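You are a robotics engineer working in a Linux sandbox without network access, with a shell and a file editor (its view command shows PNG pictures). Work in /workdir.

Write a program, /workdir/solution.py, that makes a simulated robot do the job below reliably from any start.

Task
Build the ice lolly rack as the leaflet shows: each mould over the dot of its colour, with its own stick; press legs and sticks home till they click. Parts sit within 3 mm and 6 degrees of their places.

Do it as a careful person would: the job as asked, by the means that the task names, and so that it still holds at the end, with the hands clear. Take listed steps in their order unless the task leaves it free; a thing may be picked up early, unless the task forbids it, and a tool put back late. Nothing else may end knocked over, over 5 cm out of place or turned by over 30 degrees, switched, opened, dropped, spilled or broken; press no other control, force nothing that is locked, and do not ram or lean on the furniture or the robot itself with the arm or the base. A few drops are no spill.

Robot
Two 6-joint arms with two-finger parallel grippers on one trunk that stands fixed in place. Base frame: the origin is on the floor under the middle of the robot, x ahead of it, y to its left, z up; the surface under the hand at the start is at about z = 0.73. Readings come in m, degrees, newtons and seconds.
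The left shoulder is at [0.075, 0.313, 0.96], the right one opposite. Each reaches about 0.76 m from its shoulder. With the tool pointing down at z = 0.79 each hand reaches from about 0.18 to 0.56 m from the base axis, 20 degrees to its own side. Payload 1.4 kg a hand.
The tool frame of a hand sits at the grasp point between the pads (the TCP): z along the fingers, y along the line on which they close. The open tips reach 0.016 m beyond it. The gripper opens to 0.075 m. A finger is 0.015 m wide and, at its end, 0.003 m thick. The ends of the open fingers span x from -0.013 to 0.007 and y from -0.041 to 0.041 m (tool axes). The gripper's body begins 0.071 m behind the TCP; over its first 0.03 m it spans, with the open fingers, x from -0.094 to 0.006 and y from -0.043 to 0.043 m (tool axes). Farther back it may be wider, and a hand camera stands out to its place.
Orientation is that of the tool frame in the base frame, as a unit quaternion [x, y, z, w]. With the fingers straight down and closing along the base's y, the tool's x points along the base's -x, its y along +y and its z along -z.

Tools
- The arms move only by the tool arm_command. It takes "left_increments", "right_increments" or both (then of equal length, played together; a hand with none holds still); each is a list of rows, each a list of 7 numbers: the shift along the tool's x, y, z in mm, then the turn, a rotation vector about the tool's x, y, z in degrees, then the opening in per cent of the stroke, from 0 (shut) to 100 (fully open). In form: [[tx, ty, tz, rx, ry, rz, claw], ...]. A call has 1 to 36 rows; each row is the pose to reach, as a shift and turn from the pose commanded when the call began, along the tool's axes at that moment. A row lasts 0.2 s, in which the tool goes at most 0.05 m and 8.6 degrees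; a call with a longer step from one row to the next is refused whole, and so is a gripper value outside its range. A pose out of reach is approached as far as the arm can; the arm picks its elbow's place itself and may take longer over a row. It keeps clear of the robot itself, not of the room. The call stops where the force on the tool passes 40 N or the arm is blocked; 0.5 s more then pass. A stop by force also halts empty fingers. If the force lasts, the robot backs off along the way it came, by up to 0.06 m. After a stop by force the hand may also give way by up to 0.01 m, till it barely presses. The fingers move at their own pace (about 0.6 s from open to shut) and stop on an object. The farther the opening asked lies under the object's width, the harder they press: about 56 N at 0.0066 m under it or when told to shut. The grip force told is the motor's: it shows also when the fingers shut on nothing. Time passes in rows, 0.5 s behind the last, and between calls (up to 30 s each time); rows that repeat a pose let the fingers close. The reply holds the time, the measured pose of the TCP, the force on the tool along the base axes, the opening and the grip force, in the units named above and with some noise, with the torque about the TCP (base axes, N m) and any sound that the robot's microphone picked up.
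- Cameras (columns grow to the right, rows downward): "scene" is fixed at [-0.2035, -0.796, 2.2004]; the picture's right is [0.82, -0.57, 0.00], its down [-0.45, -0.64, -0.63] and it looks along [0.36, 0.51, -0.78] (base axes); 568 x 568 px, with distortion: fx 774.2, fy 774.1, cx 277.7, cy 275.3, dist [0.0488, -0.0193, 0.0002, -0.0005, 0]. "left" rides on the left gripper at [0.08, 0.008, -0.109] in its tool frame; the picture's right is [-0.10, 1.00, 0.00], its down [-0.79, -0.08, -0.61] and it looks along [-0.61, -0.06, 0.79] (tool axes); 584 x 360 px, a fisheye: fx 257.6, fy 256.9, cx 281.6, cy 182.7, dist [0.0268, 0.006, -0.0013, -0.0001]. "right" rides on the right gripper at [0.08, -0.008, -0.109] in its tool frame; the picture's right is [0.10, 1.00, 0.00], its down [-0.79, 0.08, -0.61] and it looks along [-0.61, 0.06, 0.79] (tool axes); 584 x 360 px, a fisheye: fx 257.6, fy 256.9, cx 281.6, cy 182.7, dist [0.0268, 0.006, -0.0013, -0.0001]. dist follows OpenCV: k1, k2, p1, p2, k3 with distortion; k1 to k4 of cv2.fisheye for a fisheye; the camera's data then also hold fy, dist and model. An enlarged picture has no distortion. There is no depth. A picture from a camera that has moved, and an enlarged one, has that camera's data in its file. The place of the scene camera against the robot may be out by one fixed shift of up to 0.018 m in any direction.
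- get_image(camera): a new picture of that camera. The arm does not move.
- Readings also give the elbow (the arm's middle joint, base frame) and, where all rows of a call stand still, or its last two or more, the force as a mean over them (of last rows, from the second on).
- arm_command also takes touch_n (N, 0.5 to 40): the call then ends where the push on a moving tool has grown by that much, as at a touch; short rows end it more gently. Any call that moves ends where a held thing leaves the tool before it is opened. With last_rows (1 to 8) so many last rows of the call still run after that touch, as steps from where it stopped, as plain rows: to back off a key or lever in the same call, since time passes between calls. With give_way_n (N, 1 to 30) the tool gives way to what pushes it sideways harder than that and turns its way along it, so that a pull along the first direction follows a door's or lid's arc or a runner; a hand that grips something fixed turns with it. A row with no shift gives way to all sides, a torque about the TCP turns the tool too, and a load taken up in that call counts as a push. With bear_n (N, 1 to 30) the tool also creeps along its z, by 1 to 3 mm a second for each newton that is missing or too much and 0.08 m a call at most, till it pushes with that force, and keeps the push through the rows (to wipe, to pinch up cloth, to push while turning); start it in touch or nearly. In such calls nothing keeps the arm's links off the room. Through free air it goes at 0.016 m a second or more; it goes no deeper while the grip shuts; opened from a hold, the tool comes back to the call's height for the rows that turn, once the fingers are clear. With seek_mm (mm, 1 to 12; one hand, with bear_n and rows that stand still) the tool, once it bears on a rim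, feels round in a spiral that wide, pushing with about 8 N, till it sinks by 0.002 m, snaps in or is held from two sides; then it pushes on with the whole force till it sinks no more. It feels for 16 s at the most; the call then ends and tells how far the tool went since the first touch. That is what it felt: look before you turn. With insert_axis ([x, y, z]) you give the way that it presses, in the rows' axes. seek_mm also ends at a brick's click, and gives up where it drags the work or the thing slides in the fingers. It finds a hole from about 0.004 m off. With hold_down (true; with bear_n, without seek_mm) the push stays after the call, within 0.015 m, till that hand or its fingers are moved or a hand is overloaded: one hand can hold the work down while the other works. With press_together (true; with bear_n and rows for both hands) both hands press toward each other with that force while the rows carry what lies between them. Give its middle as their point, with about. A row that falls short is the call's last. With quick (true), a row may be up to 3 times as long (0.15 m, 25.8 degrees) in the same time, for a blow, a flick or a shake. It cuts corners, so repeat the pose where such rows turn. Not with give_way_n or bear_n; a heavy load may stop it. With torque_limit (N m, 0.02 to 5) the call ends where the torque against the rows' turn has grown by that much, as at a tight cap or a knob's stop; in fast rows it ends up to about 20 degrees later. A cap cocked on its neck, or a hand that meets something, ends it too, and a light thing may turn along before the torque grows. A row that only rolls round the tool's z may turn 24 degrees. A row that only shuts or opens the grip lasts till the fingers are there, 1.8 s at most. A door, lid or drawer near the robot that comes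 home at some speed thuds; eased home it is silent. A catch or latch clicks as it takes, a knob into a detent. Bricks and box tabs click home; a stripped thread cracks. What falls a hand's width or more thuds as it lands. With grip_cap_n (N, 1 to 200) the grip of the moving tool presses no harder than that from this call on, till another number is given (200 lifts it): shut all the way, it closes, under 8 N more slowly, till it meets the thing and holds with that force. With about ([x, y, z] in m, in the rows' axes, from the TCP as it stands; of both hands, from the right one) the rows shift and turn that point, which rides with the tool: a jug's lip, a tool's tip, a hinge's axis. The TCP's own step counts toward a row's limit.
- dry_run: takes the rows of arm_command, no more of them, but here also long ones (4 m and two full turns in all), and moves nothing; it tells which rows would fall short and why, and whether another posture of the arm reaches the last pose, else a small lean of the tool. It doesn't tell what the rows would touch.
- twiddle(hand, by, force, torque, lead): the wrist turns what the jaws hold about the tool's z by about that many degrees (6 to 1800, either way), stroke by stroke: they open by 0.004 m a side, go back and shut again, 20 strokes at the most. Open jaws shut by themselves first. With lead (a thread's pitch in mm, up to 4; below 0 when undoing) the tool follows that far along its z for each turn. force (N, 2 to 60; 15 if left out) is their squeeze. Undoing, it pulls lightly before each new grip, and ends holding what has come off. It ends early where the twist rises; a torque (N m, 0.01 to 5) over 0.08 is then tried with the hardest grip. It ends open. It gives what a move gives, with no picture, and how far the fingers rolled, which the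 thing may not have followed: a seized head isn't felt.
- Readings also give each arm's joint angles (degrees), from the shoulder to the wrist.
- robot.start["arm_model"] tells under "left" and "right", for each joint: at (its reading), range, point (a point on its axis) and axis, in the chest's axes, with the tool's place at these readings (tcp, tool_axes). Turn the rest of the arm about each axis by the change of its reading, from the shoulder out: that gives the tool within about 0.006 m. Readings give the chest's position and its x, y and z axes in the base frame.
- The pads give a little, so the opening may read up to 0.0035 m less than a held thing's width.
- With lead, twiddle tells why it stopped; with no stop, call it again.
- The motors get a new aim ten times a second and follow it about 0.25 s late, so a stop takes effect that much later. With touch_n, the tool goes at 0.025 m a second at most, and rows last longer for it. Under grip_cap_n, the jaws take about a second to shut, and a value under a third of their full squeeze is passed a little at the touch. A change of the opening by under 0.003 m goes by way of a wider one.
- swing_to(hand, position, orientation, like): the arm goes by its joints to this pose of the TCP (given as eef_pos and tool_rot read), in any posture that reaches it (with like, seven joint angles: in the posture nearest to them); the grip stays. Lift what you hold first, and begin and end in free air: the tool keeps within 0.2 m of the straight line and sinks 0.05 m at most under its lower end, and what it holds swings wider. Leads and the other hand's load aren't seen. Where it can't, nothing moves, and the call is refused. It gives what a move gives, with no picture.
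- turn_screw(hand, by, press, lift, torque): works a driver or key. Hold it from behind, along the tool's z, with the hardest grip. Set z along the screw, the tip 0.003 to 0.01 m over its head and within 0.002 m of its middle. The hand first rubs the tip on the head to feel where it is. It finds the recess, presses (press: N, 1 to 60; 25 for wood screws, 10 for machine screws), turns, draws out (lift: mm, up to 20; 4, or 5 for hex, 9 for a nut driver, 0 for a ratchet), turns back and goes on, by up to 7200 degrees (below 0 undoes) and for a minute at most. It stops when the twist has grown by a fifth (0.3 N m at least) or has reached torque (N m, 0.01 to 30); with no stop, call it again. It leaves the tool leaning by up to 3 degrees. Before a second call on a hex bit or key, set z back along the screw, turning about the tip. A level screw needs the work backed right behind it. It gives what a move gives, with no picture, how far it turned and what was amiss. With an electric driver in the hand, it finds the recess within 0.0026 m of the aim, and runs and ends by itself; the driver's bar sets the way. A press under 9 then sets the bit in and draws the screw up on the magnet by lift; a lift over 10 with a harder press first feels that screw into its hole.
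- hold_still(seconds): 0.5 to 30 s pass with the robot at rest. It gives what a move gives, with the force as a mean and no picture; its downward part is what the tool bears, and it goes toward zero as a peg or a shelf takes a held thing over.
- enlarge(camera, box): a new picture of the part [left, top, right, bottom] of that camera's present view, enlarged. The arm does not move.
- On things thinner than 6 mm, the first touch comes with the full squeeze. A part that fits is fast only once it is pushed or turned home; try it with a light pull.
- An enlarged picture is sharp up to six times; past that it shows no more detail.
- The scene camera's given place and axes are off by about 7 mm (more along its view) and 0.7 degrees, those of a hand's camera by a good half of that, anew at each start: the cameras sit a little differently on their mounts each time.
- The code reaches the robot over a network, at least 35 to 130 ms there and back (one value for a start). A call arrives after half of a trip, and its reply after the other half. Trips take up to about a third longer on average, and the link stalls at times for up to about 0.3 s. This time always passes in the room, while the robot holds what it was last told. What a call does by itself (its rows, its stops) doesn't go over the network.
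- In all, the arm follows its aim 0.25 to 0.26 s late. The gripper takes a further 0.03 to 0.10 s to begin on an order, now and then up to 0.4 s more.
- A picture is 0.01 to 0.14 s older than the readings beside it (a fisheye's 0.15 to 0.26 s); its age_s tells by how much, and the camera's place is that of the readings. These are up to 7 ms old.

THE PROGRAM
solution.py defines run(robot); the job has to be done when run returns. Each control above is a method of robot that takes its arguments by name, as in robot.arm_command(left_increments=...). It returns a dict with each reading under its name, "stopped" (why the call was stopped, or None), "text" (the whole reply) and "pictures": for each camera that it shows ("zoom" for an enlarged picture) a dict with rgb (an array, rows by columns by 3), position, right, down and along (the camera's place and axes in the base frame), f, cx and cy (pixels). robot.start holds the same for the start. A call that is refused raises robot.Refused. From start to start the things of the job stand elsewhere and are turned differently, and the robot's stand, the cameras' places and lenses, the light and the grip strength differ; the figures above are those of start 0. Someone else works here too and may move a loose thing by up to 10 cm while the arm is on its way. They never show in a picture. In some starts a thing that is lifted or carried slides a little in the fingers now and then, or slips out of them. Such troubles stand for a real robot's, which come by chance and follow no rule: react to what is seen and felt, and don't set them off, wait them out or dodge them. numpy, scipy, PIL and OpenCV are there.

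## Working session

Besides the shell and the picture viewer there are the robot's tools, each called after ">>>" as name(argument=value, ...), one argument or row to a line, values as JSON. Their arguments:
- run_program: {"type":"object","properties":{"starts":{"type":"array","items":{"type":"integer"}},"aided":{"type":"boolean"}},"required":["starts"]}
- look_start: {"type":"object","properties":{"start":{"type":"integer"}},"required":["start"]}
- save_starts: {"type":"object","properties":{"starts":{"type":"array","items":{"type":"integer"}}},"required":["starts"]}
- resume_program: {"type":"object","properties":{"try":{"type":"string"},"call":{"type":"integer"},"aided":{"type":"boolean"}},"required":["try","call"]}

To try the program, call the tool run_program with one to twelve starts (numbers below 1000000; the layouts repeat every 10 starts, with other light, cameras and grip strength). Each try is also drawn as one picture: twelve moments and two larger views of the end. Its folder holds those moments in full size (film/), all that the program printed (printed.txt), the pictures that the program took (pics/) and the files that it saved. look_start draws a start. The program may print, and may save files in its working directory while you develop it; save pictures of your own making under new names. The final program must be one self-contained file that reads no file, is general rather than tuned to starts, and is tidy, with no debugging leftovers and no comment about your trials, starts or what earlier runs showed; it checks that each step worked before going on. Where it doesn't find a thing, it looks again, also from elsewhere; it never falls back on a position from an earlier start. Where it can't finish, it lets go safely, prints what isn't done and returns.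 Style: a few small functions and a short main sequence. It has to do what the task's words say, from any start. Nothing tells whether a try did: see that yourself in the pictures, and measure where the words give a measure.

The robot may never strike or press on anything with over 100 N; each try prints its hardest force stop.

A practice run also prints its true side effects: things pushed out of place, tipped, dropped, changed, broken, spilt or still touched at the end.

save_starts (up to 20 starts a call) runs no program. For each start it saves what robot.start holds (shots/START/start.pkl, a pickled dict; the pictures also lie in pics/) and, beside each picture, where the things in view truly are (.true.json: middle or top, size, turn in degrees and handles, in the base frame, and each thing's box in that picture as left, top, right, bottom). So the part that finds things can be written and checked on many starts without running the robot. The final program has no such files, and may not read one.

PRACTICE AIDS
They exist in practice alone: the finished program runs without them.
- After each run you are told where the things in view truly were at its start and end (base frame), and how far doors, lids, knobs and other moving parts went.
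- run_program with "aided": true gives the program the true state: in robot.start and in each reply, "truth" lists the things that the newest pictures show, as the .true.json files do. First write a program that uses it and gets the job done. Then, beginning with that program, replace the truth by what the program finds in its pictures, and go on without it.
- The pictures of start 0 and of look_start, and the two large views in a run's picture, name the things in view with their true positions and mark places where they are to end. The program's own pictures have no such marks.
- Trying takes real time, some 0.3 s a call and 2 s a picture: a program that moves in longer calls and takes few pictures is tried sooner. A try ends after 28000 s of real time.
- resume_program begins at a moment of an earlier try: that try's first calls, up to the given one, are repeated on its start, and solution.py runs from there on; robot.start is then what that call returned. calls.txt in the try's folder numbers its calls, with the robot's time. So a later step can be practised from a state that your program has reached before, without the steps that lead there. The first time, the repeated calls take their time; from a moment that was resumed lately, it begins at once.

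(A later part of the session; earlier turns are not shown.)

```bash
cd /workdir; cat cal1.py cal2.py cal3.py devcal.py; cat exp/e2.py; cat t5.py; cat shapefit.py
```

```text
# bundle adjustment of the plate+base rims over hand-camera zooms
from dev import *
from scipy.optimize import least_squares
from scipy.sparse import lil_matrix
log=pickle.load(open(sys.argv[1],'rb')); PX,PY=float(sys.argv[2]),float(sys.argv[3])
names='pw pl pr hw hl sw sl sy bw bl br rw rl rr tw tl bz bx dx dr grow'.split()
P0=dict(pw=56,pl=298,pr=8,hw=25.2,hl=40.7,sw=9.6,sl=21.6,sy=137,bw=91.5,bl=303,br=12,rw=58,rl=242,rr=7,tw=9.2,tl=37,bz=757,bx=125,dx=-37.5,dr=5,grow=0)
def model(p):
    o=[]
    def R(size,r,z,at,like,s=1): 
        a,b=ring(size,r,z,at,like=like); o.append((a,b*s))
    def RR(size,r,z,at,like,r0,s=1):
        # fixed counts
        a,b=ring(size,r,z,at,like=(like[0]+2*(r-r0),like[1]+2*(r-r0))); o.append((a,b*s))
    RR((56,298),p['pr'],759,(0,0),(56.5,299),8)
    for k in range(6): R((p['hl'],p['hw']),5,759,(0,-100+40*k),(40.7,25.2),-1)
    for s in (-1,1): R((p['sl'],p['sw']),1,759,(0,s*p['sy']),(21,9),-1)
    RR((p['bw'],p['bl']),p['br'],p['bz'],(p['bx'],0),(91.5,303),12)
    RR((p['rw'],p['rl']),p['rr'],p['bz'],(p['bx'],0),(58.5,243),7,-1)
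    for s in (-1,1): R((p['tl'],p['tw']),1,p['bz'],(p['bx'],s*p['sy']),(37,9),-1)
    for k in range(6): R((2*p['dr'],2*p['dr']),p['dr'],p['bz'],(p['bx']+p['dx'],-100+40*k),(1,1),-1)
    return np.vstack([a for a,b in o])+[PX,PY,0],np.vstack([b for a,b in o])
def search(v,T,pts,out,R):
    v0=v.T; v.T=T; a=v.pixels(pts); t=unit(v.pixels(pts+np.cross(Z,out)*1e-4)-a); b=v.pixels(pts+out*1e-4)-a; v.T=v0
    n=t[:,::-1]*[1,-1]; n*=np.sign((n*b).sum(1))[:,None]
    s=np.arange(-R-1,R+2); g=(a[:,None]+s[None,:,None]*n[:,None]).astype(np.float32)
    prof=cv2.remap(v.ch,g[...,0],g[...,1],cv2.INTER_LINEAR); d=prof[:,:-2]-prof[:,2:]
    k=np.argmax(d*np.exp(-.5*(s[1:-1]/R)**2),1).clip(1,2*R-1); i=np.arange(len(k))
    sub=.5*(d[i,k-1]-d[i,k+1])/np.minimum(d[i,k-1]-2*d[i,k]+d[i,k+1],-1e-6)
    ok=v.inside(a,R+2)&(d[i,k]>8)&(np.abs(sub)<1)&(prof[i,k]>90)&(cv2.remap(v.dark,a[:,:1].astype('f'),a[:,1:].astype('f'),0)[:,0]==0)
    return a+n*(k-R+sub)[:,None],n,ok
views=[]
pts,out=model(P0)
for h,Tc,r,fish,z in log:
    v=View(z); v.ch=cv2.GaussianBlur(v.rgb.min(2).astype('f'),(0,0),.8)
    v.dark=cv2.dilate(cv2.morphologyEx(((v.rgb.max(2)<100)&(np.ptp(v.rgb,axis=2)<14)).astype('u1'),cv2.MORPH_OPEN,np.ones((9,9))),np.ones((9,9)))
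    # coarse: rotation search on gradient
    gx=cv2.GaussianBlur(cv2.Sobel(v.ch,cv2.CV_32F,1,0),(0,0),3); gy=cv2.GaussianBlur(cv2.Sobel(v.ch,cv2.CV_32F,0,1),(0,0),3)
    best=(-1,None)
    for roll in np.arange(-6,7,2.):
        T=v.T@pose(turn=(0,0,roll)); _,n,_=search(v,T,pts,out,2); a=v.lens(carry(inv(T),pts)); ok=v.inside(a); ai=a[ok].round().astype(int)
        kx=np.zeros_like(gx);ky=kx.copy(); np.add.at(kx,(ai[:,1],ai[:,0]),-n[ok,0]); np.add.at(ky,(ai[:,1],ai[:,0]),-n[ok,1])
        sc=cv2.matchTemplate(np.pad(gx,50),kx,cv2.TM_CCORR)+cv2.matchTemplate(np.pad(gy,50),ky,cv2.TM_CCORR)
        j=np.unravel_index(sc.argmax(),sc.shape)
        if sc.max()>best[0]: best=(sc.max(),T@pose(turn=np.degrees([(j[0]-50)/v.f[0]*.9,-(j[1]-50)/v.f[0]*.9,0])))
    T=best[1]
    for R in (14,12,8,6,4,3,3):
        tg,n,ok=search(v,T,pts,out,R)
        f=lambda x:((v.lens(carry(inv(T@pose(x[:3]/1e3,x[3:])),pts[ok]))-tg[ok])*n[ok]).sum(1)
        s=least_squares(f,np.zeros(6),loss='cauchy',f_scale=R/6,max_nfev=20); T=T@pose(s.x[:3]/1e3,s.x[3:])
    v.fit=T; v.h=h; v.r=r; v.q=np.median(np.abs(s.fun)); v.n=ok.sum(); views.append(v)
good=[v for v in views if v.q<.45]
print(len(good),len(views),[round(v.q,2) for v in views])
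free=[k for k in names if k not in('pw','pl','grow')]; P=dict(P0)
for it in range(3):
    pts,out=model(P); obs=[search(v,v.fit,pts,out,3) for v in good]
    def fv(v,o,x,pts): return ((v.lens(carry(inv(v.fit@pose(x[:3]/1e3,x[3:6])),pts[o[2]]))-o[0][o[2]])*o[1][o[2]]).sum(1)+x[6]
    dP=[model({**P,k:P[k]+.01})[0] for k in free]; H=np.zeros((len(free),)*2); g=np.zeros(len(free)); keep=[]
    for v,o in zip(good,obs):
        r0=fv(v,o,np.zeros(7),pts); w=1/(1+(r0/.4)**2)
        A=np.array([(fv(v,o,e*.01,pts)-r0)/.01 for e in np.eye(7)]).T; B=np.array([(fv(v,o,np.zeros(7),p)-r0)/.01 for p in dP]).T
        Ai=np.linalg.solve(A.T@(A*w[:,None]),(A*w[:,None]).T); Bp=B-A@Ai@B; rp=r0-A@Ai@r0
        H+=Bp.T@(Bp*w[:,None]); g+=Bp.T@(rp*w); keep.append((Ai,B,r0))
    dx=-np.linalg.solve(H,g)
    for k,d in zip(free,dx): P[k]+=d
    for v,(Ai,B,r0) in zip(good,keep): x=-Ai@(r0+B@dx); v.fit=v.fit@pose(x[:3]/1e3,x[3:6]); v.bias=x[6]
print({k:round(float(x),2) for k,x in P.items()})
res=[]
for v in good:
    Tr=tool_of(v.h,v.r); Tt=v.fit@inv(v.T)@Tr; D=inv(Tr)@Tt
    print(v.h[0],joints_of(v.h,v.r).round(0),'world dp',(Tt-Tr)[:3,3]*1e3,'tool rot',turn_of(D),'bias %.2f q %.2f n %d'%(v.bias,v.q,v.n))
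    res.append((v.h,v.r,v.T,v.fit))
pickle.dump(res,open(sys.argv[1][:-4]+'_fit.pkl','wb'))
from dev import *
from scipy.optimize import least_squares
res=pickle.load(open(sys.argv[1],'rb'))
def grav(h,q):
    F=link_frames(h,q); m=[0,1.4,1.0,.45,.35,.8]
    com=[(0,0,0),(0,0,.13),(.12,0,.05),(0.02,0,-.05),(0,0,-.02),(0.01,0,.08)]
    ax=[F[0][:3,2],F[1][:3,1],F[2][:3,1],F[3][:3,1],-F[4][:3,0],F[5][:3,2]]
    return np.array([sum(np.cross(carry(F[k],com[k])-F[j][:3,3],-9.81*m[k]*Z)@ax[j] for k in range(j,6)) for j in range(6)])
for h in SIDE:
    D=[(inverse(h,tool_of(h,r))[0],tool_of(h,r),Tv,Tf) for hh,r,Tv,Tf in res if hh==h]
    D=[d for d in D if np.linalg.norm((d[3]@inv(d[2])@d[1]-d[1])[:3,3])<.03]
    G=[grav(h,d[0]) for d in D]
    for name,n in (('off+mount',12),('+compl',16),('+base',22),('+scale',28)):
        def f(x):
            x=np.r_[x,np.zeros(28-len(x))]; o=[]
            for (q,Tr,Tv,Tf),g in zip(D,G):
                qq=q+x[:6]+np.r_[0,x[12:16],0]*g+x[22:28]*(q-[0,15,100,55,0,0])/100
                S=pose(SHOULDER[h]); M=S@pose(x[16:19]/1e3,x[19:22])@inv(S)@forward(h,qq)@pose(x[6:9]/1e3,x[9:12])
                E=inv(M)@Tf@inv(Tv)@Tr; o.append(np.r_[E[:3,3]*1e3,turn_of(E)*4])
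            return np.r_[np.ravel(o),x[:n]*.02]
        s=least_squares(f,np.zeros(n)); e=s.fun[:-n].reshape(-1,6)
        print(h,name,'rms',e.std(0)/[1,1,1,4,4,4],'\n   ',s.x)
        if n==16:
            for (q,*_),g,ee in zip(D,G,e): print('      ',q.round(0),g.round(2),ee/[1,1,1,4,4,4])
from dev import *
from scipy.optimize import least_squares
res=pickle.load(open(sys.argv[1],'rb'))
exec(open('cal2.py').read().split("res=pickle")[1].split('\n',1)[1].split('for h in SIDE')[0])
for h in SIDE:
    R=[d for d in res if d[0]==h and np.linalg.norm((d[3]-d[2])[:3,3])<.03]
    Cs=np.array([inv(tool_of(h,d[1]))@d[2] for d in R]); C=pose(Cs[:,:3,3].mean(0),Rotation.from_matrix(Cs[:,:3,:3]).mean().as_matrix())
    print(C[:3,3]*1e3,turn_of(C),Cs[:,:3,3].std(0)*1e3,turn_of(inv(C)@Cs).std(0))
    for mode in ('joints','tool','pic','mix'):
        Q=[{'joints':joints_of(h,d[1]),'tool':inverse(h,tool_of(h,d[1]))[0],'pic':inverse(h,d[2]@inv(C))[0],'mix':(joints_of(h,d[1])+inverse(h,tool_of(h,d[1]))[0])/2}[mode] for d in R]
        G=[grav(h,q) for q in Q]; n=22
        def f(x):
            o=[]
            for q,g,d in zip(Q,G,R):
                qq=q+x[:6]+np.r_[0,x[12:16],0]*g
                S=pose(SHOULDER[h]); M=S@pose(x[16:19]/1e3,x[19:22])@inv(S)@forward(h,qq)@pose(x[6:9]/1e3,x[9:12])
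                E=inv(M)@d[3]@inv(C); o.append(np.r_[E[:3,3]*1e3,turn_of(E)*4])
            return np.r_[np.ravel(o),x[:n]*.05]
        s=least_squares(f,np.zeros(n)); e=s.fun[:-n].reshape(-1,6)
        print(h,mode,'rms',e.std(0)/[1,1,1,4,4,4],'\n   ',s.x)
from dev import *
from scipy.optimize import least_squares
exec(open('cal2.py').read().split("res=pickle")[1].split('\n',1)[1].split('for h in SIDE')[0])
def calib(path):
    res=pickle.load(open(path,'rb')); out={}
    for h in SIDE:
        R=[d for d in res if d[0]==h and np.linalg.norm((d[3]-d[2])[:3,3])<.03]
        Cs=np.array([inv(tool_of(h,d[1]))@d[2] for d in R]); C=pose(Cs[:,:3,3].mean(0),Rotation.from_matrix(Cs[:,:3,:3]).mean().as_matrix())
        def real(x,r,h=h):
            q=(joints_of(h,r)+inverse(h,tool_of(h,r))[0])/2; S=pose(SHOULDER[h])
            return S@pose(x[16:19]/1e3,x[19:22])@inv(S)@forward(h,q+x[:6]+np.r_[0,x[12:16],0]*grav(h,q))@pose(x[6:9]/1e3,x[9:12])
        def f(x):
            o=[]
            for d in R:
                E=inv(real(x,d[1]))@d[3]@inv(C); o.append(np.r_[E[:3,3]*1e3,turn_of(E)*4])
            return np.r_[np.ravel(o),x*.05]
        x=least_squares(f,np.zeros(22)).x; out[h]=(lambda r,x=x,real=real,C=C: real(x,r)@C, C, x)
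    return out

import pickle, os, time
def run(robot):
    t0=time.time()
    np.set_printoptions(precision=2,suppress=True,linewidth=170)
    truth=robot.start['truth']
    plate=[t for t in truth if t['name']=='rack plate'][0]['centre']
    c=np.array([plate[0]+0.06,plate[1],0.755])
    rng=np.random.default_rng(1); log=[]; extra=[]
    def swing(h,T):
        return robot.swing_to(hand=h,position=T[:3,3].tolist(),orientation=Rotation.from_matrix(T[:3,:3]).as_quat().tolist())
    def zoom(h,pic,p,rad):
        v=View(pic); px=v.pixels(p); w=v.f[0]*rad/np.linalg.norm(p-v.T[:3,3])
        b=np.r_[px-w,px+w].clip(0,np.tile(v.size,2)); return robot.enlarge(camera=h,box=[int(x) for x in b])['pictures']['zoom']
    home=lambda h: swing(h,pose([.2,.42*SIDE[h],1.03])@POINTING_DOWN)
    home('left')
    for h in ('right','left'):
        n=0
        while n<12:
            T=pose(c+[rng.uniform(-.02,.1),rng.uniform(-.16,.16),rng.uniform(.15,.25)])@spin(0,rng.uniform(-35,35))@spin(1,rng.uniform(-30,25))@spin(2,rng.uniform(-130,130))@POINTING_DOWN
            q,m=inverse(h,T)
            cam=carry(T,[.08,0,-.109]); al=T[:3,:3]@[-.61,0,.79]
            if m<8 or unit(c-cam)@al<0.93 or carry(T,[[-.1,0,-.07]])[0,0]>c[0]+.17 or (c-cam)@T[:3,:3]@[-.79,0,-.61]>0 or cam[0]<.2: continue
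            try: r=swing(h,T)
            except robot.Refused as e: print('refused',e); continue
            n+=1
            r=robot.hold_still(seconds=0.5)
            b=robot.enlarge(camera=h,box=[130,0,430,240])
            log.append((h,T,r,None,b['pictures']['zoom']))
        swing(h,pose(c+[.0,.1*SIDE[h],.17])@POINTING_DOWN)
        for o in (100,60,30,0):
            r=robot.arm_command(**{h+'_increments':[[0,0,0,0,0,0,o]]*5})
            extra.append(('finger',h,r,[robot.get_image(camera=h)['pictures'][h],robot.enlarge(camera=h,box=[160,110,400,330])['pictures']['zoom']]))
        robot.arm_command(**{h+'_increments':[[0,0,0,0,0,0,100]]*3})
        targets={'right':[('stick',[.446,-.383,.758],.065),('stick2',[.363,-.449,.758],.065),('pan',[.237,-.3,.755],.07)],'left':[('mould',[.389,.191,.781],.06),('leg',[.275,.195,.791],.065)]}[h]
        for name,p,rad in targets:
            p=np.array(p); dirs=[]; 
            for k in range(20000):
                T=pose(p+[rng.uniform(-.2,.2),rng.uniform(-.2,.2),0])@spin(2,rng.uniform(-180,180))@spin(1,rng.uniform(-20,65))@spin(2,rng.uniform(-180,180))@POINTING_DOWN
                d=T[:3,:3]@unit(np.array([-.3,0,1])); cam=p-d*rng.uniform(.22,.3); T[:3,3]=cam-T[:3,:3]@[.08,0,-.109]
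                pts=carry(T,[[0,.04,.02],[0,-.04,.02],[.1,0,-.1],[-.1,.04,-.07],[-.1,-.04,-.07],[-.04,0,-.2]])
                if inverse(h,T)[1]<8 or pts[:,2].min()<.87 or pts[:,0].min()<.2 or (pts[:,0].max()>c[0]+.19 and np.abs(pts[:,1]-c[1]).min()<.28) or any(d@e>.9 for e in dirs): continue
                if len(dirs)<3 and d[2]<-.7: continue
                try: swing(h,T)
                except robot.Refused as e: print('refused',e); continue
                dirs.append(d); r=robot.hold_still(seconds=0.5); f=robot.get_image(camera=h)['pictures'][h]
                extra.append((name,h,r,[f,zoom(h,f,p,rad*1.2)]))
                if len(dirs)==6: break
        home(h)
    # the right gripper from the scene camera
    S=robot.start['pictures']['scene']; sv=View(S)
    extra.append(('scenebase','scene',None,[robot.get_image(camera='scene')['pictures']['scene'],zoom('scene',S,c+[.06,0,0],.2)]))
    p=np.array([.33,-.42,1.0]); d=unit(p+[0,0,.06]-sv.T[:3,3]); az=np.degrees(np.arctan2(d[1],d[0]))
    for o,T in [(100,pose(p)@spin(2,az+a)@POINTING_DOWN) for a in (-180,-135,-90,-45,0,30)]+[(0,pose(p)@spin(2,az+a)@POINTING_DOWN) for a in (0,-90)]+[(100,pose(p+[.1,-.1,.1])@spin(2,az-90)@spin(0,-55)@spin(1,-30)@POINTING_DOWN)]:
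        if inverse('right',T)[1]<2: print('no'); continue
        swing('right',T); r=robot.arm_command(right_increments=[[0,0,0,0,0,0,o]]*5)
        extra.append(('gripper','right',r,[zoom('scene',S,carry(T,[0,0,-.11]),.17),zoom('scene',S,carry(T,[-.03,0,-.03]),.08)]))
    pickle.dump(log,open('log.pkl','wb')); pickle.dump(extra,open('extra.pkl','wb')); print(time.time()-t0)
from devcal import *
cal=calib('runs/005_start9/log_fit.pkl')
ex=pickle.load(open('runs/005_start9/extra.pkl','rb'))
B=pose([.355,-.06,.759])
# scene views corrected by base+plate
def scene(i):
    d=pickle.load(open(f'shots/{i}/start.pkl','rb')); v=View(d['pictures']['scene'])
    c=[t for t in json.load(open(f'shots/{i}/pics/000_right.true.json'))['things'] if t['name']=='rack plate'][0]['centre']
    B=pose([c[0]+.125,c[1],.759]); both=Shape(BASE.solids,rims=[tuple(BASE.rim),(PLATE.rim[0]-[.125,0,0],PLATE.rim[1])])
    best=max((fit(both,'white',shifted(B,[a,b,0]),[v],[20,20,8,.5,.5,.5],.008) for a in(-.016,0,.016) for b in (-.016,0,.016)),key=lambda r:r[1])
    v.T=inv(best[0])@v.T; v.robot=inv(B); print(i,best[1],(best[0]-B)[:3,3]*1e3); return v
def wire(v,boxes,s,crop=None):
    im=cv2.resize(v.rgb,None,fx=s,fy=s,interpolation=cv2.INTER_CUBIC)
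    for b in boxes:
        c=b.corners
        for i in range(len(c)):
            for j in range(i):
                if len(c)!=8 or bin(i^j).count('1')==1:
                    p=(v.pixels(np.linspace(c[i],c[j],12))+.5)*s-.5; cv2.polylines(im,[np.rint(p.clip(-9e3,9e3)*16).astype('i')],False,(255,0,255),1,cv2.LINE_AA,4)
    return im if crop is None else im[int(crop[1]*s):int(crop[3]*s),int(crop[0]*s):int(crop[2]*s)]
def hand(e,k):
    v=View(e[3][k]); v.T=inv(B)@cal[e[1]][0](e[2]); return v
if __name__=='__main__':
    M=[e for e in ex if e[0]=='mould']; S=[e for e in ex if e[0].startswith('stick')]
    s9=scene(9)
    ims=[rect(hand(S[1],0),[0,-.42,0],X,Z,(40,180),(-40,80),4),rect(s9,[0,-.42,0],X,Z,(40,180),(-40,80),4),rect(hand(M[2],0),[0,.16,0],X,Z,(40,180),(-40,80),4),
      rect(hand(S[4],0),[0,0,-.018],-Y,X,(310,450),(40,160),4),rect(hand(M[2],1),[0,0,-.018],-Y,X,(-250,-110),(40,160),4),rect(hand(M[5],0),[0,0,-.018],-Y,X,(-480,-340),(40,160),4)]
    save('v/a.png',tile(ims,3))
from devcal import *
from scipy.spatial import cKDTree
def refine(make,P,look,T,V,sig=(1,.3),fixed=()):
    T,s,_=fit(make(P),look,T,V,[10]*6,.008); keys=[k for k in P if k not in fixed]; nv=len(V); dv=np.zeros((nv,6)); P0=dict(P)
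    mv=lambda x: pose(x[:3]/1e3,x[3:]); V0=[v.T.copy() for v in V]
    for span in (14,12,10,8,6,4,4,3,3):
        sh=make(P); shs=[make({**P,k:P[k]+.05}) for k in keys]; J=[];R=[]
        for j,v in enumerate(V):
            pts,px,nr=outline(v,sh,T); o,f=nearest_edges(v,look,px,nr,span); tg=(px+o[:,None]*nr)[f]
            def res(sh,T):
                _,p2,n2=outline(v,sh,T); i=cKDTree(np.c_[p2,n2*10]).query(np.c_[px,nr*10][f])[1]; return ((p2[i]-tg)*nr[f]).sum(1)
            r=-o[f]; A=np.zeros((len(r),len(keys)+6+6*nv))
            for k,s2 in enumerate(shs):
                d=(res(s2,T)-r)/.05; A[:,k]=np.where(np.abs(d)<8,d,0)
            for k,e in enumerate(np.eye(6)*.01):
                A[:,len(keys)+k]=((v.pixels(carry(T@mv(e)@inv(T),pts))-px)*nr).sum(1)[f]/.01
                M=pose(T[:3,3]); A[:,len(keys)+6+6*j+k]=((v.pixels(carry(M@mv(e)@inv(M),pts))-px)*nr).sum(1)[f]/.01
            J.append(A);R.append(r)
        J=np.vstack(J);R=np.concatenate(R); w=.3/((span/4)**2+R**2)
        pw=np.r_[[.3]*len(keys),[.01]*6,np.tile([1/sig[0]**2]*3+[1/sig[1]**2]*3,nv)]; x0=np.r_[[0]*len(keys),[0]*6,dv.ravel()]
        x=-np.linalg.solve(J.T@(J*w[:,None])+np.diag(pw),J.T@(R*w)+pw*x0)
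        for k,d in zip(keys,x): P[k]+=float(d)
        T=T@mv(x[len(keys):len(keys)+6]); dv+=x[len(keys)+6:].reshape(-1,6); M=pose(T[:3,3])
        for v,T0,d in zip(V,V0,dv): v.T=M@inv(mv(d))@inv(M)@T0
    print({k:round(x,1) for k,x in P.items()},np.median(np.abs(R)),T[:3,3]*1e3,np.degrees(np.arccos(T[2,2])));print(dv)
    for v in V: Tv,s,I=fit(make(P),look,T,[v],[10]*6,.003); print(round(s,2),(Tv-T)[:3,3]*1e3,turn_of(inv(T)@Tv),np.sqrt(np.diag(np.linalg.inv(I))))
    return [draw(v,[(T,make(P))]) for v in V]
```

View /workdir/start0/pics/000_scene.png

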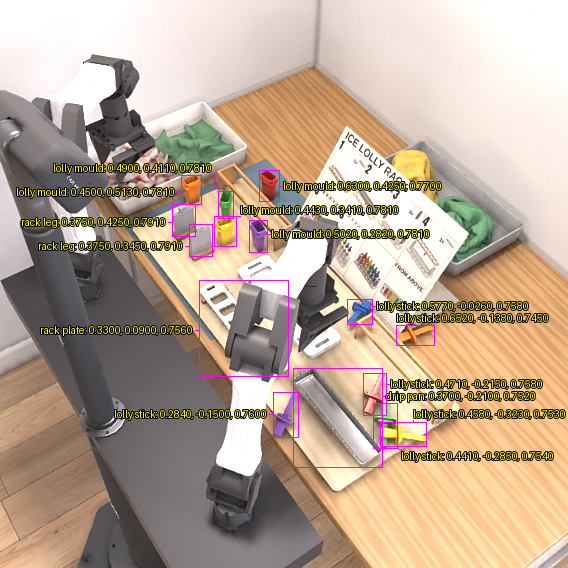

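```bash
cd /workdir; ls shots/0 shots/0/* | head -30; ls v | head -80; python3 - <<'E'
import json,glob
for i in range(10):
    d={}
    for f in glob.glob(f'shots/{i}/**/*.true.json',recursive=True):
        j=json.load(open(f))
        j=j if isinstance(j,list) else j.get('things',j)
        for t in j: d[(t['name'],tuple(t['centre']))]=t
    print('L',i,len(d))
    for k,t in sorted(d.items()):
        print('   ',t['name'],t['centre'],t.get('yaw'),t.get('tilt'))
E
```

```text
shots/0/start.pkl

shots/0:
pics
start.pkl

shots/0/pics:
000_left.json
000_left.png
000_left.true.json
000_right.json
000_right.png
000_right.true.json
000_scene.json
000_scene.png
000_scene.true.json
a.png
b.png
c.png
d.png
scenes0.png
scenes1.png
scenes2.png
L 0 16
    drip pan [0.37, -0.21, 0.752] -90.0 0
    lolly mould [0.443, 0.341, 0.781] -97.0 0
    lolly mould [0.45, 0.513, 0.781] 88.0 0
    lolly mould [0.49, 0.411, 0.781] -44.0 0
    lolly mould [0.502, 0.282, 0.781] 176.0 0
    lolly mould [0.563, 0.191, 0.781] 98.0 0
    lolly mould [0.63, 0.425, 0.77] 12.0 0
    lolly stick [0.284, -0.15, 0.76] 26.0 122
    lolly stick [0.441, -0.285, 0.754] 48.0 83
    lolly stick [0.458, -0.323, 0.753] 142.0 81
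    lolly stick [0.471, -0.215, 0.758] 30.0 104
    lolly stick [0.577, -0.026, 0.758] -159.0 103
    lolly stick [0.652, -0.138, 0.745] 97.0 88
    rack leg [0.375, 0.345, 0.791] -90.0 0
    rack leg [0.375, 0.425, 0.791] -90.0 0
    rack plate [0.33, 0.09, 0.756] -90.0 0
L 1 16
    drip pan [0.404, -0.433, 0.752] -110.0 0
    lolly mould [0.337, 0.254, 0.781] -26.0 0
    lolly mould [0.392, 0.361, 0.781] -41.0 0
    lolly mould [0.521, 0.132, 0.781] -67.0 0
    lolly mould [0.537, 0.35, 0.781] 156.0 0
    lolly mould [0.701, 0.274, 0.77] -3.0 0
    lolly mould [0.714, 0.323, 0.743] -33.0 85
    lolly stick [0.473, -0.253, 0.758] -164.0 104
    lolly stick [0.568, -0.255, 0.758] 158.0 104
    lolly stick [0.603, -0.118, 0.758] -98.0 104
    lolly stick [0.615, -0.033, 0.758] 176.0 104
    lolly stick [0.678, -0.656, 0.747] 146.0 104
    lolly stick [0.683, -0.466, 0.742] -172.0 80
    rack leg [0.425, 0.195, 0.791] -90.0 0
    rack leg [0.425, 0.275, 0.791] -90.0 0
    rack plate [0.38, -0.06, 0.756] -90.0 0
L 2 16
    drip pan [0.394, -0.444, 0.752] 100.0 0
    lolly mould [0.299, 0.149, 0.781] -180.0 0
    lolly mould [0.366, 0.351, 0.781] 161.0 0
    lolly mould [0.473, 0.336, 0.781] 179.0 0
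    lolly mould [0.482, 0.267, 0.781] 18.0 0
    lolly mould [0.549, 0.04, 0.781] -29.0 0
    lolly mould [0.633, 0.218, 0.77] 75.0 0
    lolly stick [0.369, -0.206, 0.758] 139.0 105
    lolly stick [0.477, -0.259, 0.758] 18.0 104
    lolly stick [0.482, -0.427, 0.758] -54.0 104
    lolly stick [0.602, -0.411, 0.76] -175.0 122
    lolly stick [0.606, -0.489, 0.747] 108.0 104
    lolly stick [0.647, -0.316, 0.746] -85.0 100
    rack leg [0.375, 0.195, 0.791] -90.0 0
    rack leg [0.375, 0.275, 0.791] -90.0 0
    rack plate [0.33, -0.06, 0.756] -90.0 0
L 3 16
    drip pan [0.305, -0.334, 0.752] 85.0 0
    lolly mould [0.393, 0.435, 0.781] -53.0 0
    lolly mould [0.46, 0.329, 0.781] 137.0 0
    lolly mould [0.503, 0.413, 0.754] -96.0 85
    lolly mould [0.55, 0.019, 0.781] -70.0 0
    lolly mould [0.599, 0.299, 0.782] 13.0 6
    lolly mould [0.614, 0.493, 0.775] -7.0 16
    lolly stick [0.398, -0.144, 0.758] -156.0 104
    lolly stick [0.468, -0.169, 0.758] -161.0 104
    lolly stick [0.471, -0.437, 0.756] -172.0 110
    lolly stick [0.477, -0.358, 0.758] 35.0 104
    lolly stick [0.483, -0.285, 0.758] -167.0 104
    lolly stick [0.536, -0.089, 0.758] 50.0 104
    rack leg [0.375, 0.295, 0.791] -90.0 0
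    rack leg [0.375, 0.375, 0.791] -90.0 0
    rack plate [0.33, 0.04, 0.756] -90.0 0
L 4 16
    drip pan [0.42, -0.31, 0.752] -90.0 0
    lolly mould [0.411, 0.413, 0.781] 69.0 0
    lolly mould [0.5, 0.441, 0.776] 4.0 18
    lolly mould [0.558, 0.4, 0.782] 22.0 3
    lolly mould [0.597, 0.006, 0.781] -141.0 0
    lolly mould [0.692, 0.266, 0.77] 143.0 0
    lolly mould [0.7, 0.415, 0.77] 130.0 0
    lolly stick [0.499, -0.332, 0.758] 146.0 104
    lolly stick [0.516, -0.233, 0.758] -18.0 104
    lolly stick [0.521, -0.405, 0.758] -150.0 104
    lolly stick [0.594, -0.124, 0.758] -151.0 104
    lolly stick [0.601, -0.063, 0.758] -154.0 104
    lolly stick [0.684, -0.417, 0.747] 94.0 104
    rack leg [0.425, 0.245, 0.791] -90.0 0
    rack leg [0.425, 0.325, 0.791] -90.0 0
    rack plate [0.38, -0.01, 0.756] -90.0 0
L 5 16
    drip pan [0.461, -0.433, 0.752] -85.0 0
    lolly mould [0.358, 0.29, 0.781] -91.0 0
    lolly mould [0.425, 0.438, 0.777] -152.0 21
    lolly mould [0.449, 0.315, 0.781] -54.0 0
    lolly mould [0.46, 0.188, 0.781] -69.0 0
    lolly mould [0.495, 0.384, 0.781] 16.0 0
    lolly mould [0.645, 0.298, 0.77] 58.0 0
    lolly stick [0.294, -0.236, 0.758] -90.0 104
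    lolly stick [0.379, -0.254, 0.758] 158.0 104
    lolly stick [0.401, -0.188, 0.758] -78.0 104
    lolly stick [0.542, -0.013, 0.753] 180.0 77
    lolly stick [0.594, -0.36, 0.758] 5.0 104
    lolly stick [0.634, -0.294, 0.742] -178.0 81
    rack leg [0.375, 0.245, 0.791] -90.0 0
    rack leg [0.375, 0.325, 0.791] -90.0 0
    rack plate [0.33, -0.01, 0.756] -90.0 0
L 6 16
    drip pan [0.32, -0.31, 0.752] -90.0 0
    lolly mould [0.285, 0.406, 0.781] 61.0 0
    lolly mould [0.41, 0.242, 0.781] -37.0 0
    lolly mould [0.475, 0.437, 0.77] -88.0 0
    lolly mould [0.513, -0.031, 0.781] -105.0 0
    lolly mould [0.589, 0.425, 0.77] 67.0 0
    lolly mould [0.609, 0.239, 0.743] 174.0 85
    lolly stick [0.252, -0.359, 0.758] 96.0 104
    lolly stick [0.417, -0.206, 0.757] -129.0 98
    lolly stick [0.433, -0.368, 0.758] 29.0 104
    lolly stick [0.441, -0.287, 0.758] 99.0 104
    lolly stick [0.481, -0.507, 0.747] -124.0 104
    lolly stick [0.545, -0.374, 0.758] -28.0 104
    rack leg [0.325, 0.245, 0.791] -90.0 0
    rack leg [0.325, 0.325, 0.791] -90.0 0
    rack plate [0.28, -0.01, 0.756] -90.0 0
L 7 16
    drip pan [0.376, -0.415, 0.752] 85.0 0
    lolly mould [0.25, 0.317, 0.781] 132.0 0
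    lolly mould [0.299, 0.206, 0.781] 94.0 0
    lolly mould [0.392, 0.39, 0.781] 38.0 0
    lolly mould [0.511, 0.014, 0.781] 26.0 0
    lolly mould [0.525, -0.129, 0.781] 139.0 0
    lolly mould [0.584, 0.318, 0.77] 89.0 0
    lolly stick [0.25, -0.364, 0.758] 92.0 104
    lolly stick [0.297, -0.284, 0.758] 174.0 104
    lolly stick [0.399, -0.247, 0.758] -141.0 104
    lolly stick [0.459, -0.265, 0.758] 59.0 104
    lolly stick [0.556, -0.507, 0.747] 50.0 104
    lolly stick [0.569, -0.394, 0.752] 179.0 109
    rack leg [0.325, 0.245, 0.791] -90.0 0
    rack leg [0.325, 0.325, 0.791] -90.0 0
    rack plate [0.28, -0.01, 0.756] -90.0 0
L 8 16
    drip pan [0.423, -0.466, 0.752] -70.0 0
    lolly mould [0.38, 0.139, 0.781] -120.0 0
    lolly mould [0.466, 0.336, 0.781] -112.0 0
    lolly mould [0.532, 0.256, 0.781] 1.0 0
    lolly mould [0.605, 0.326, 0.784] -146.0 1
    lolly mould [0.68, 0.236, 0.77] -38.0 0
    lolly mould [0.74, 0.398, 0.743] 14.0 85
    lolly stick [0.348, -0.221, 0.759] 28.0 110
    lolly stick [0.535, -0.389, 0.758] 168.0 104
    lolly stick [0.546, -0.539, 0.747] -66.0 104
    lolly stick [0.548, -0.473, 0.75] 90.0 67
    lolly stick [0.591, -0.016, 0.758] 45.0 104
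    lolly stick [0.624, -0.059, 0.758] -85.0 104
    rack leg [0.425, 0.195, 0.791] -90.0 0
    rack leg [0.425, 0.275, 0.791] -90.0 0
    rack plate [0.38, -0.06, 0.756] -90.0 0
L 9 16
    drip pan [0.237, -0.392, 0.752] -90.0 0
    lolly mould [0.311, 0.131, 0.781] 169.0 0
    lolly mould [0.326, 0.354, 0.781] 147.0 0
    lolly mould [0.389, 0.191, 0.781] 46.0 0
    lolly mould [0.401, 0.353, 0.781] 35.0 0
    lolly mould [0.502, 0.365, 0.782] 48.0 5
    lolly mould [0.526, 0.199, 0.77] -159.0 0
    lolly stick [0.302, -0.276, 0.758] -63.0 104
    lolly stick [0.363, -0.449, 0.758] -33.0 104
    lolly stick [0.445, 0.0, 0.758] 49.0 104
    lolly stick [0.446, -0.383, 0.758] -9.0 104
    lolly stick [0.451, -0.175, 0.758] 147.0 104
    lolly stick [0.54, -0.41, 0.743] 150.0 84
    rack leg [0.275, 0.195, 0.791] -90.0 0
    rack leg [0.275, 0.275, 0.791] -90.0 0
    rack plate [0.23, -0.06, 0.756] -90.0 0
```

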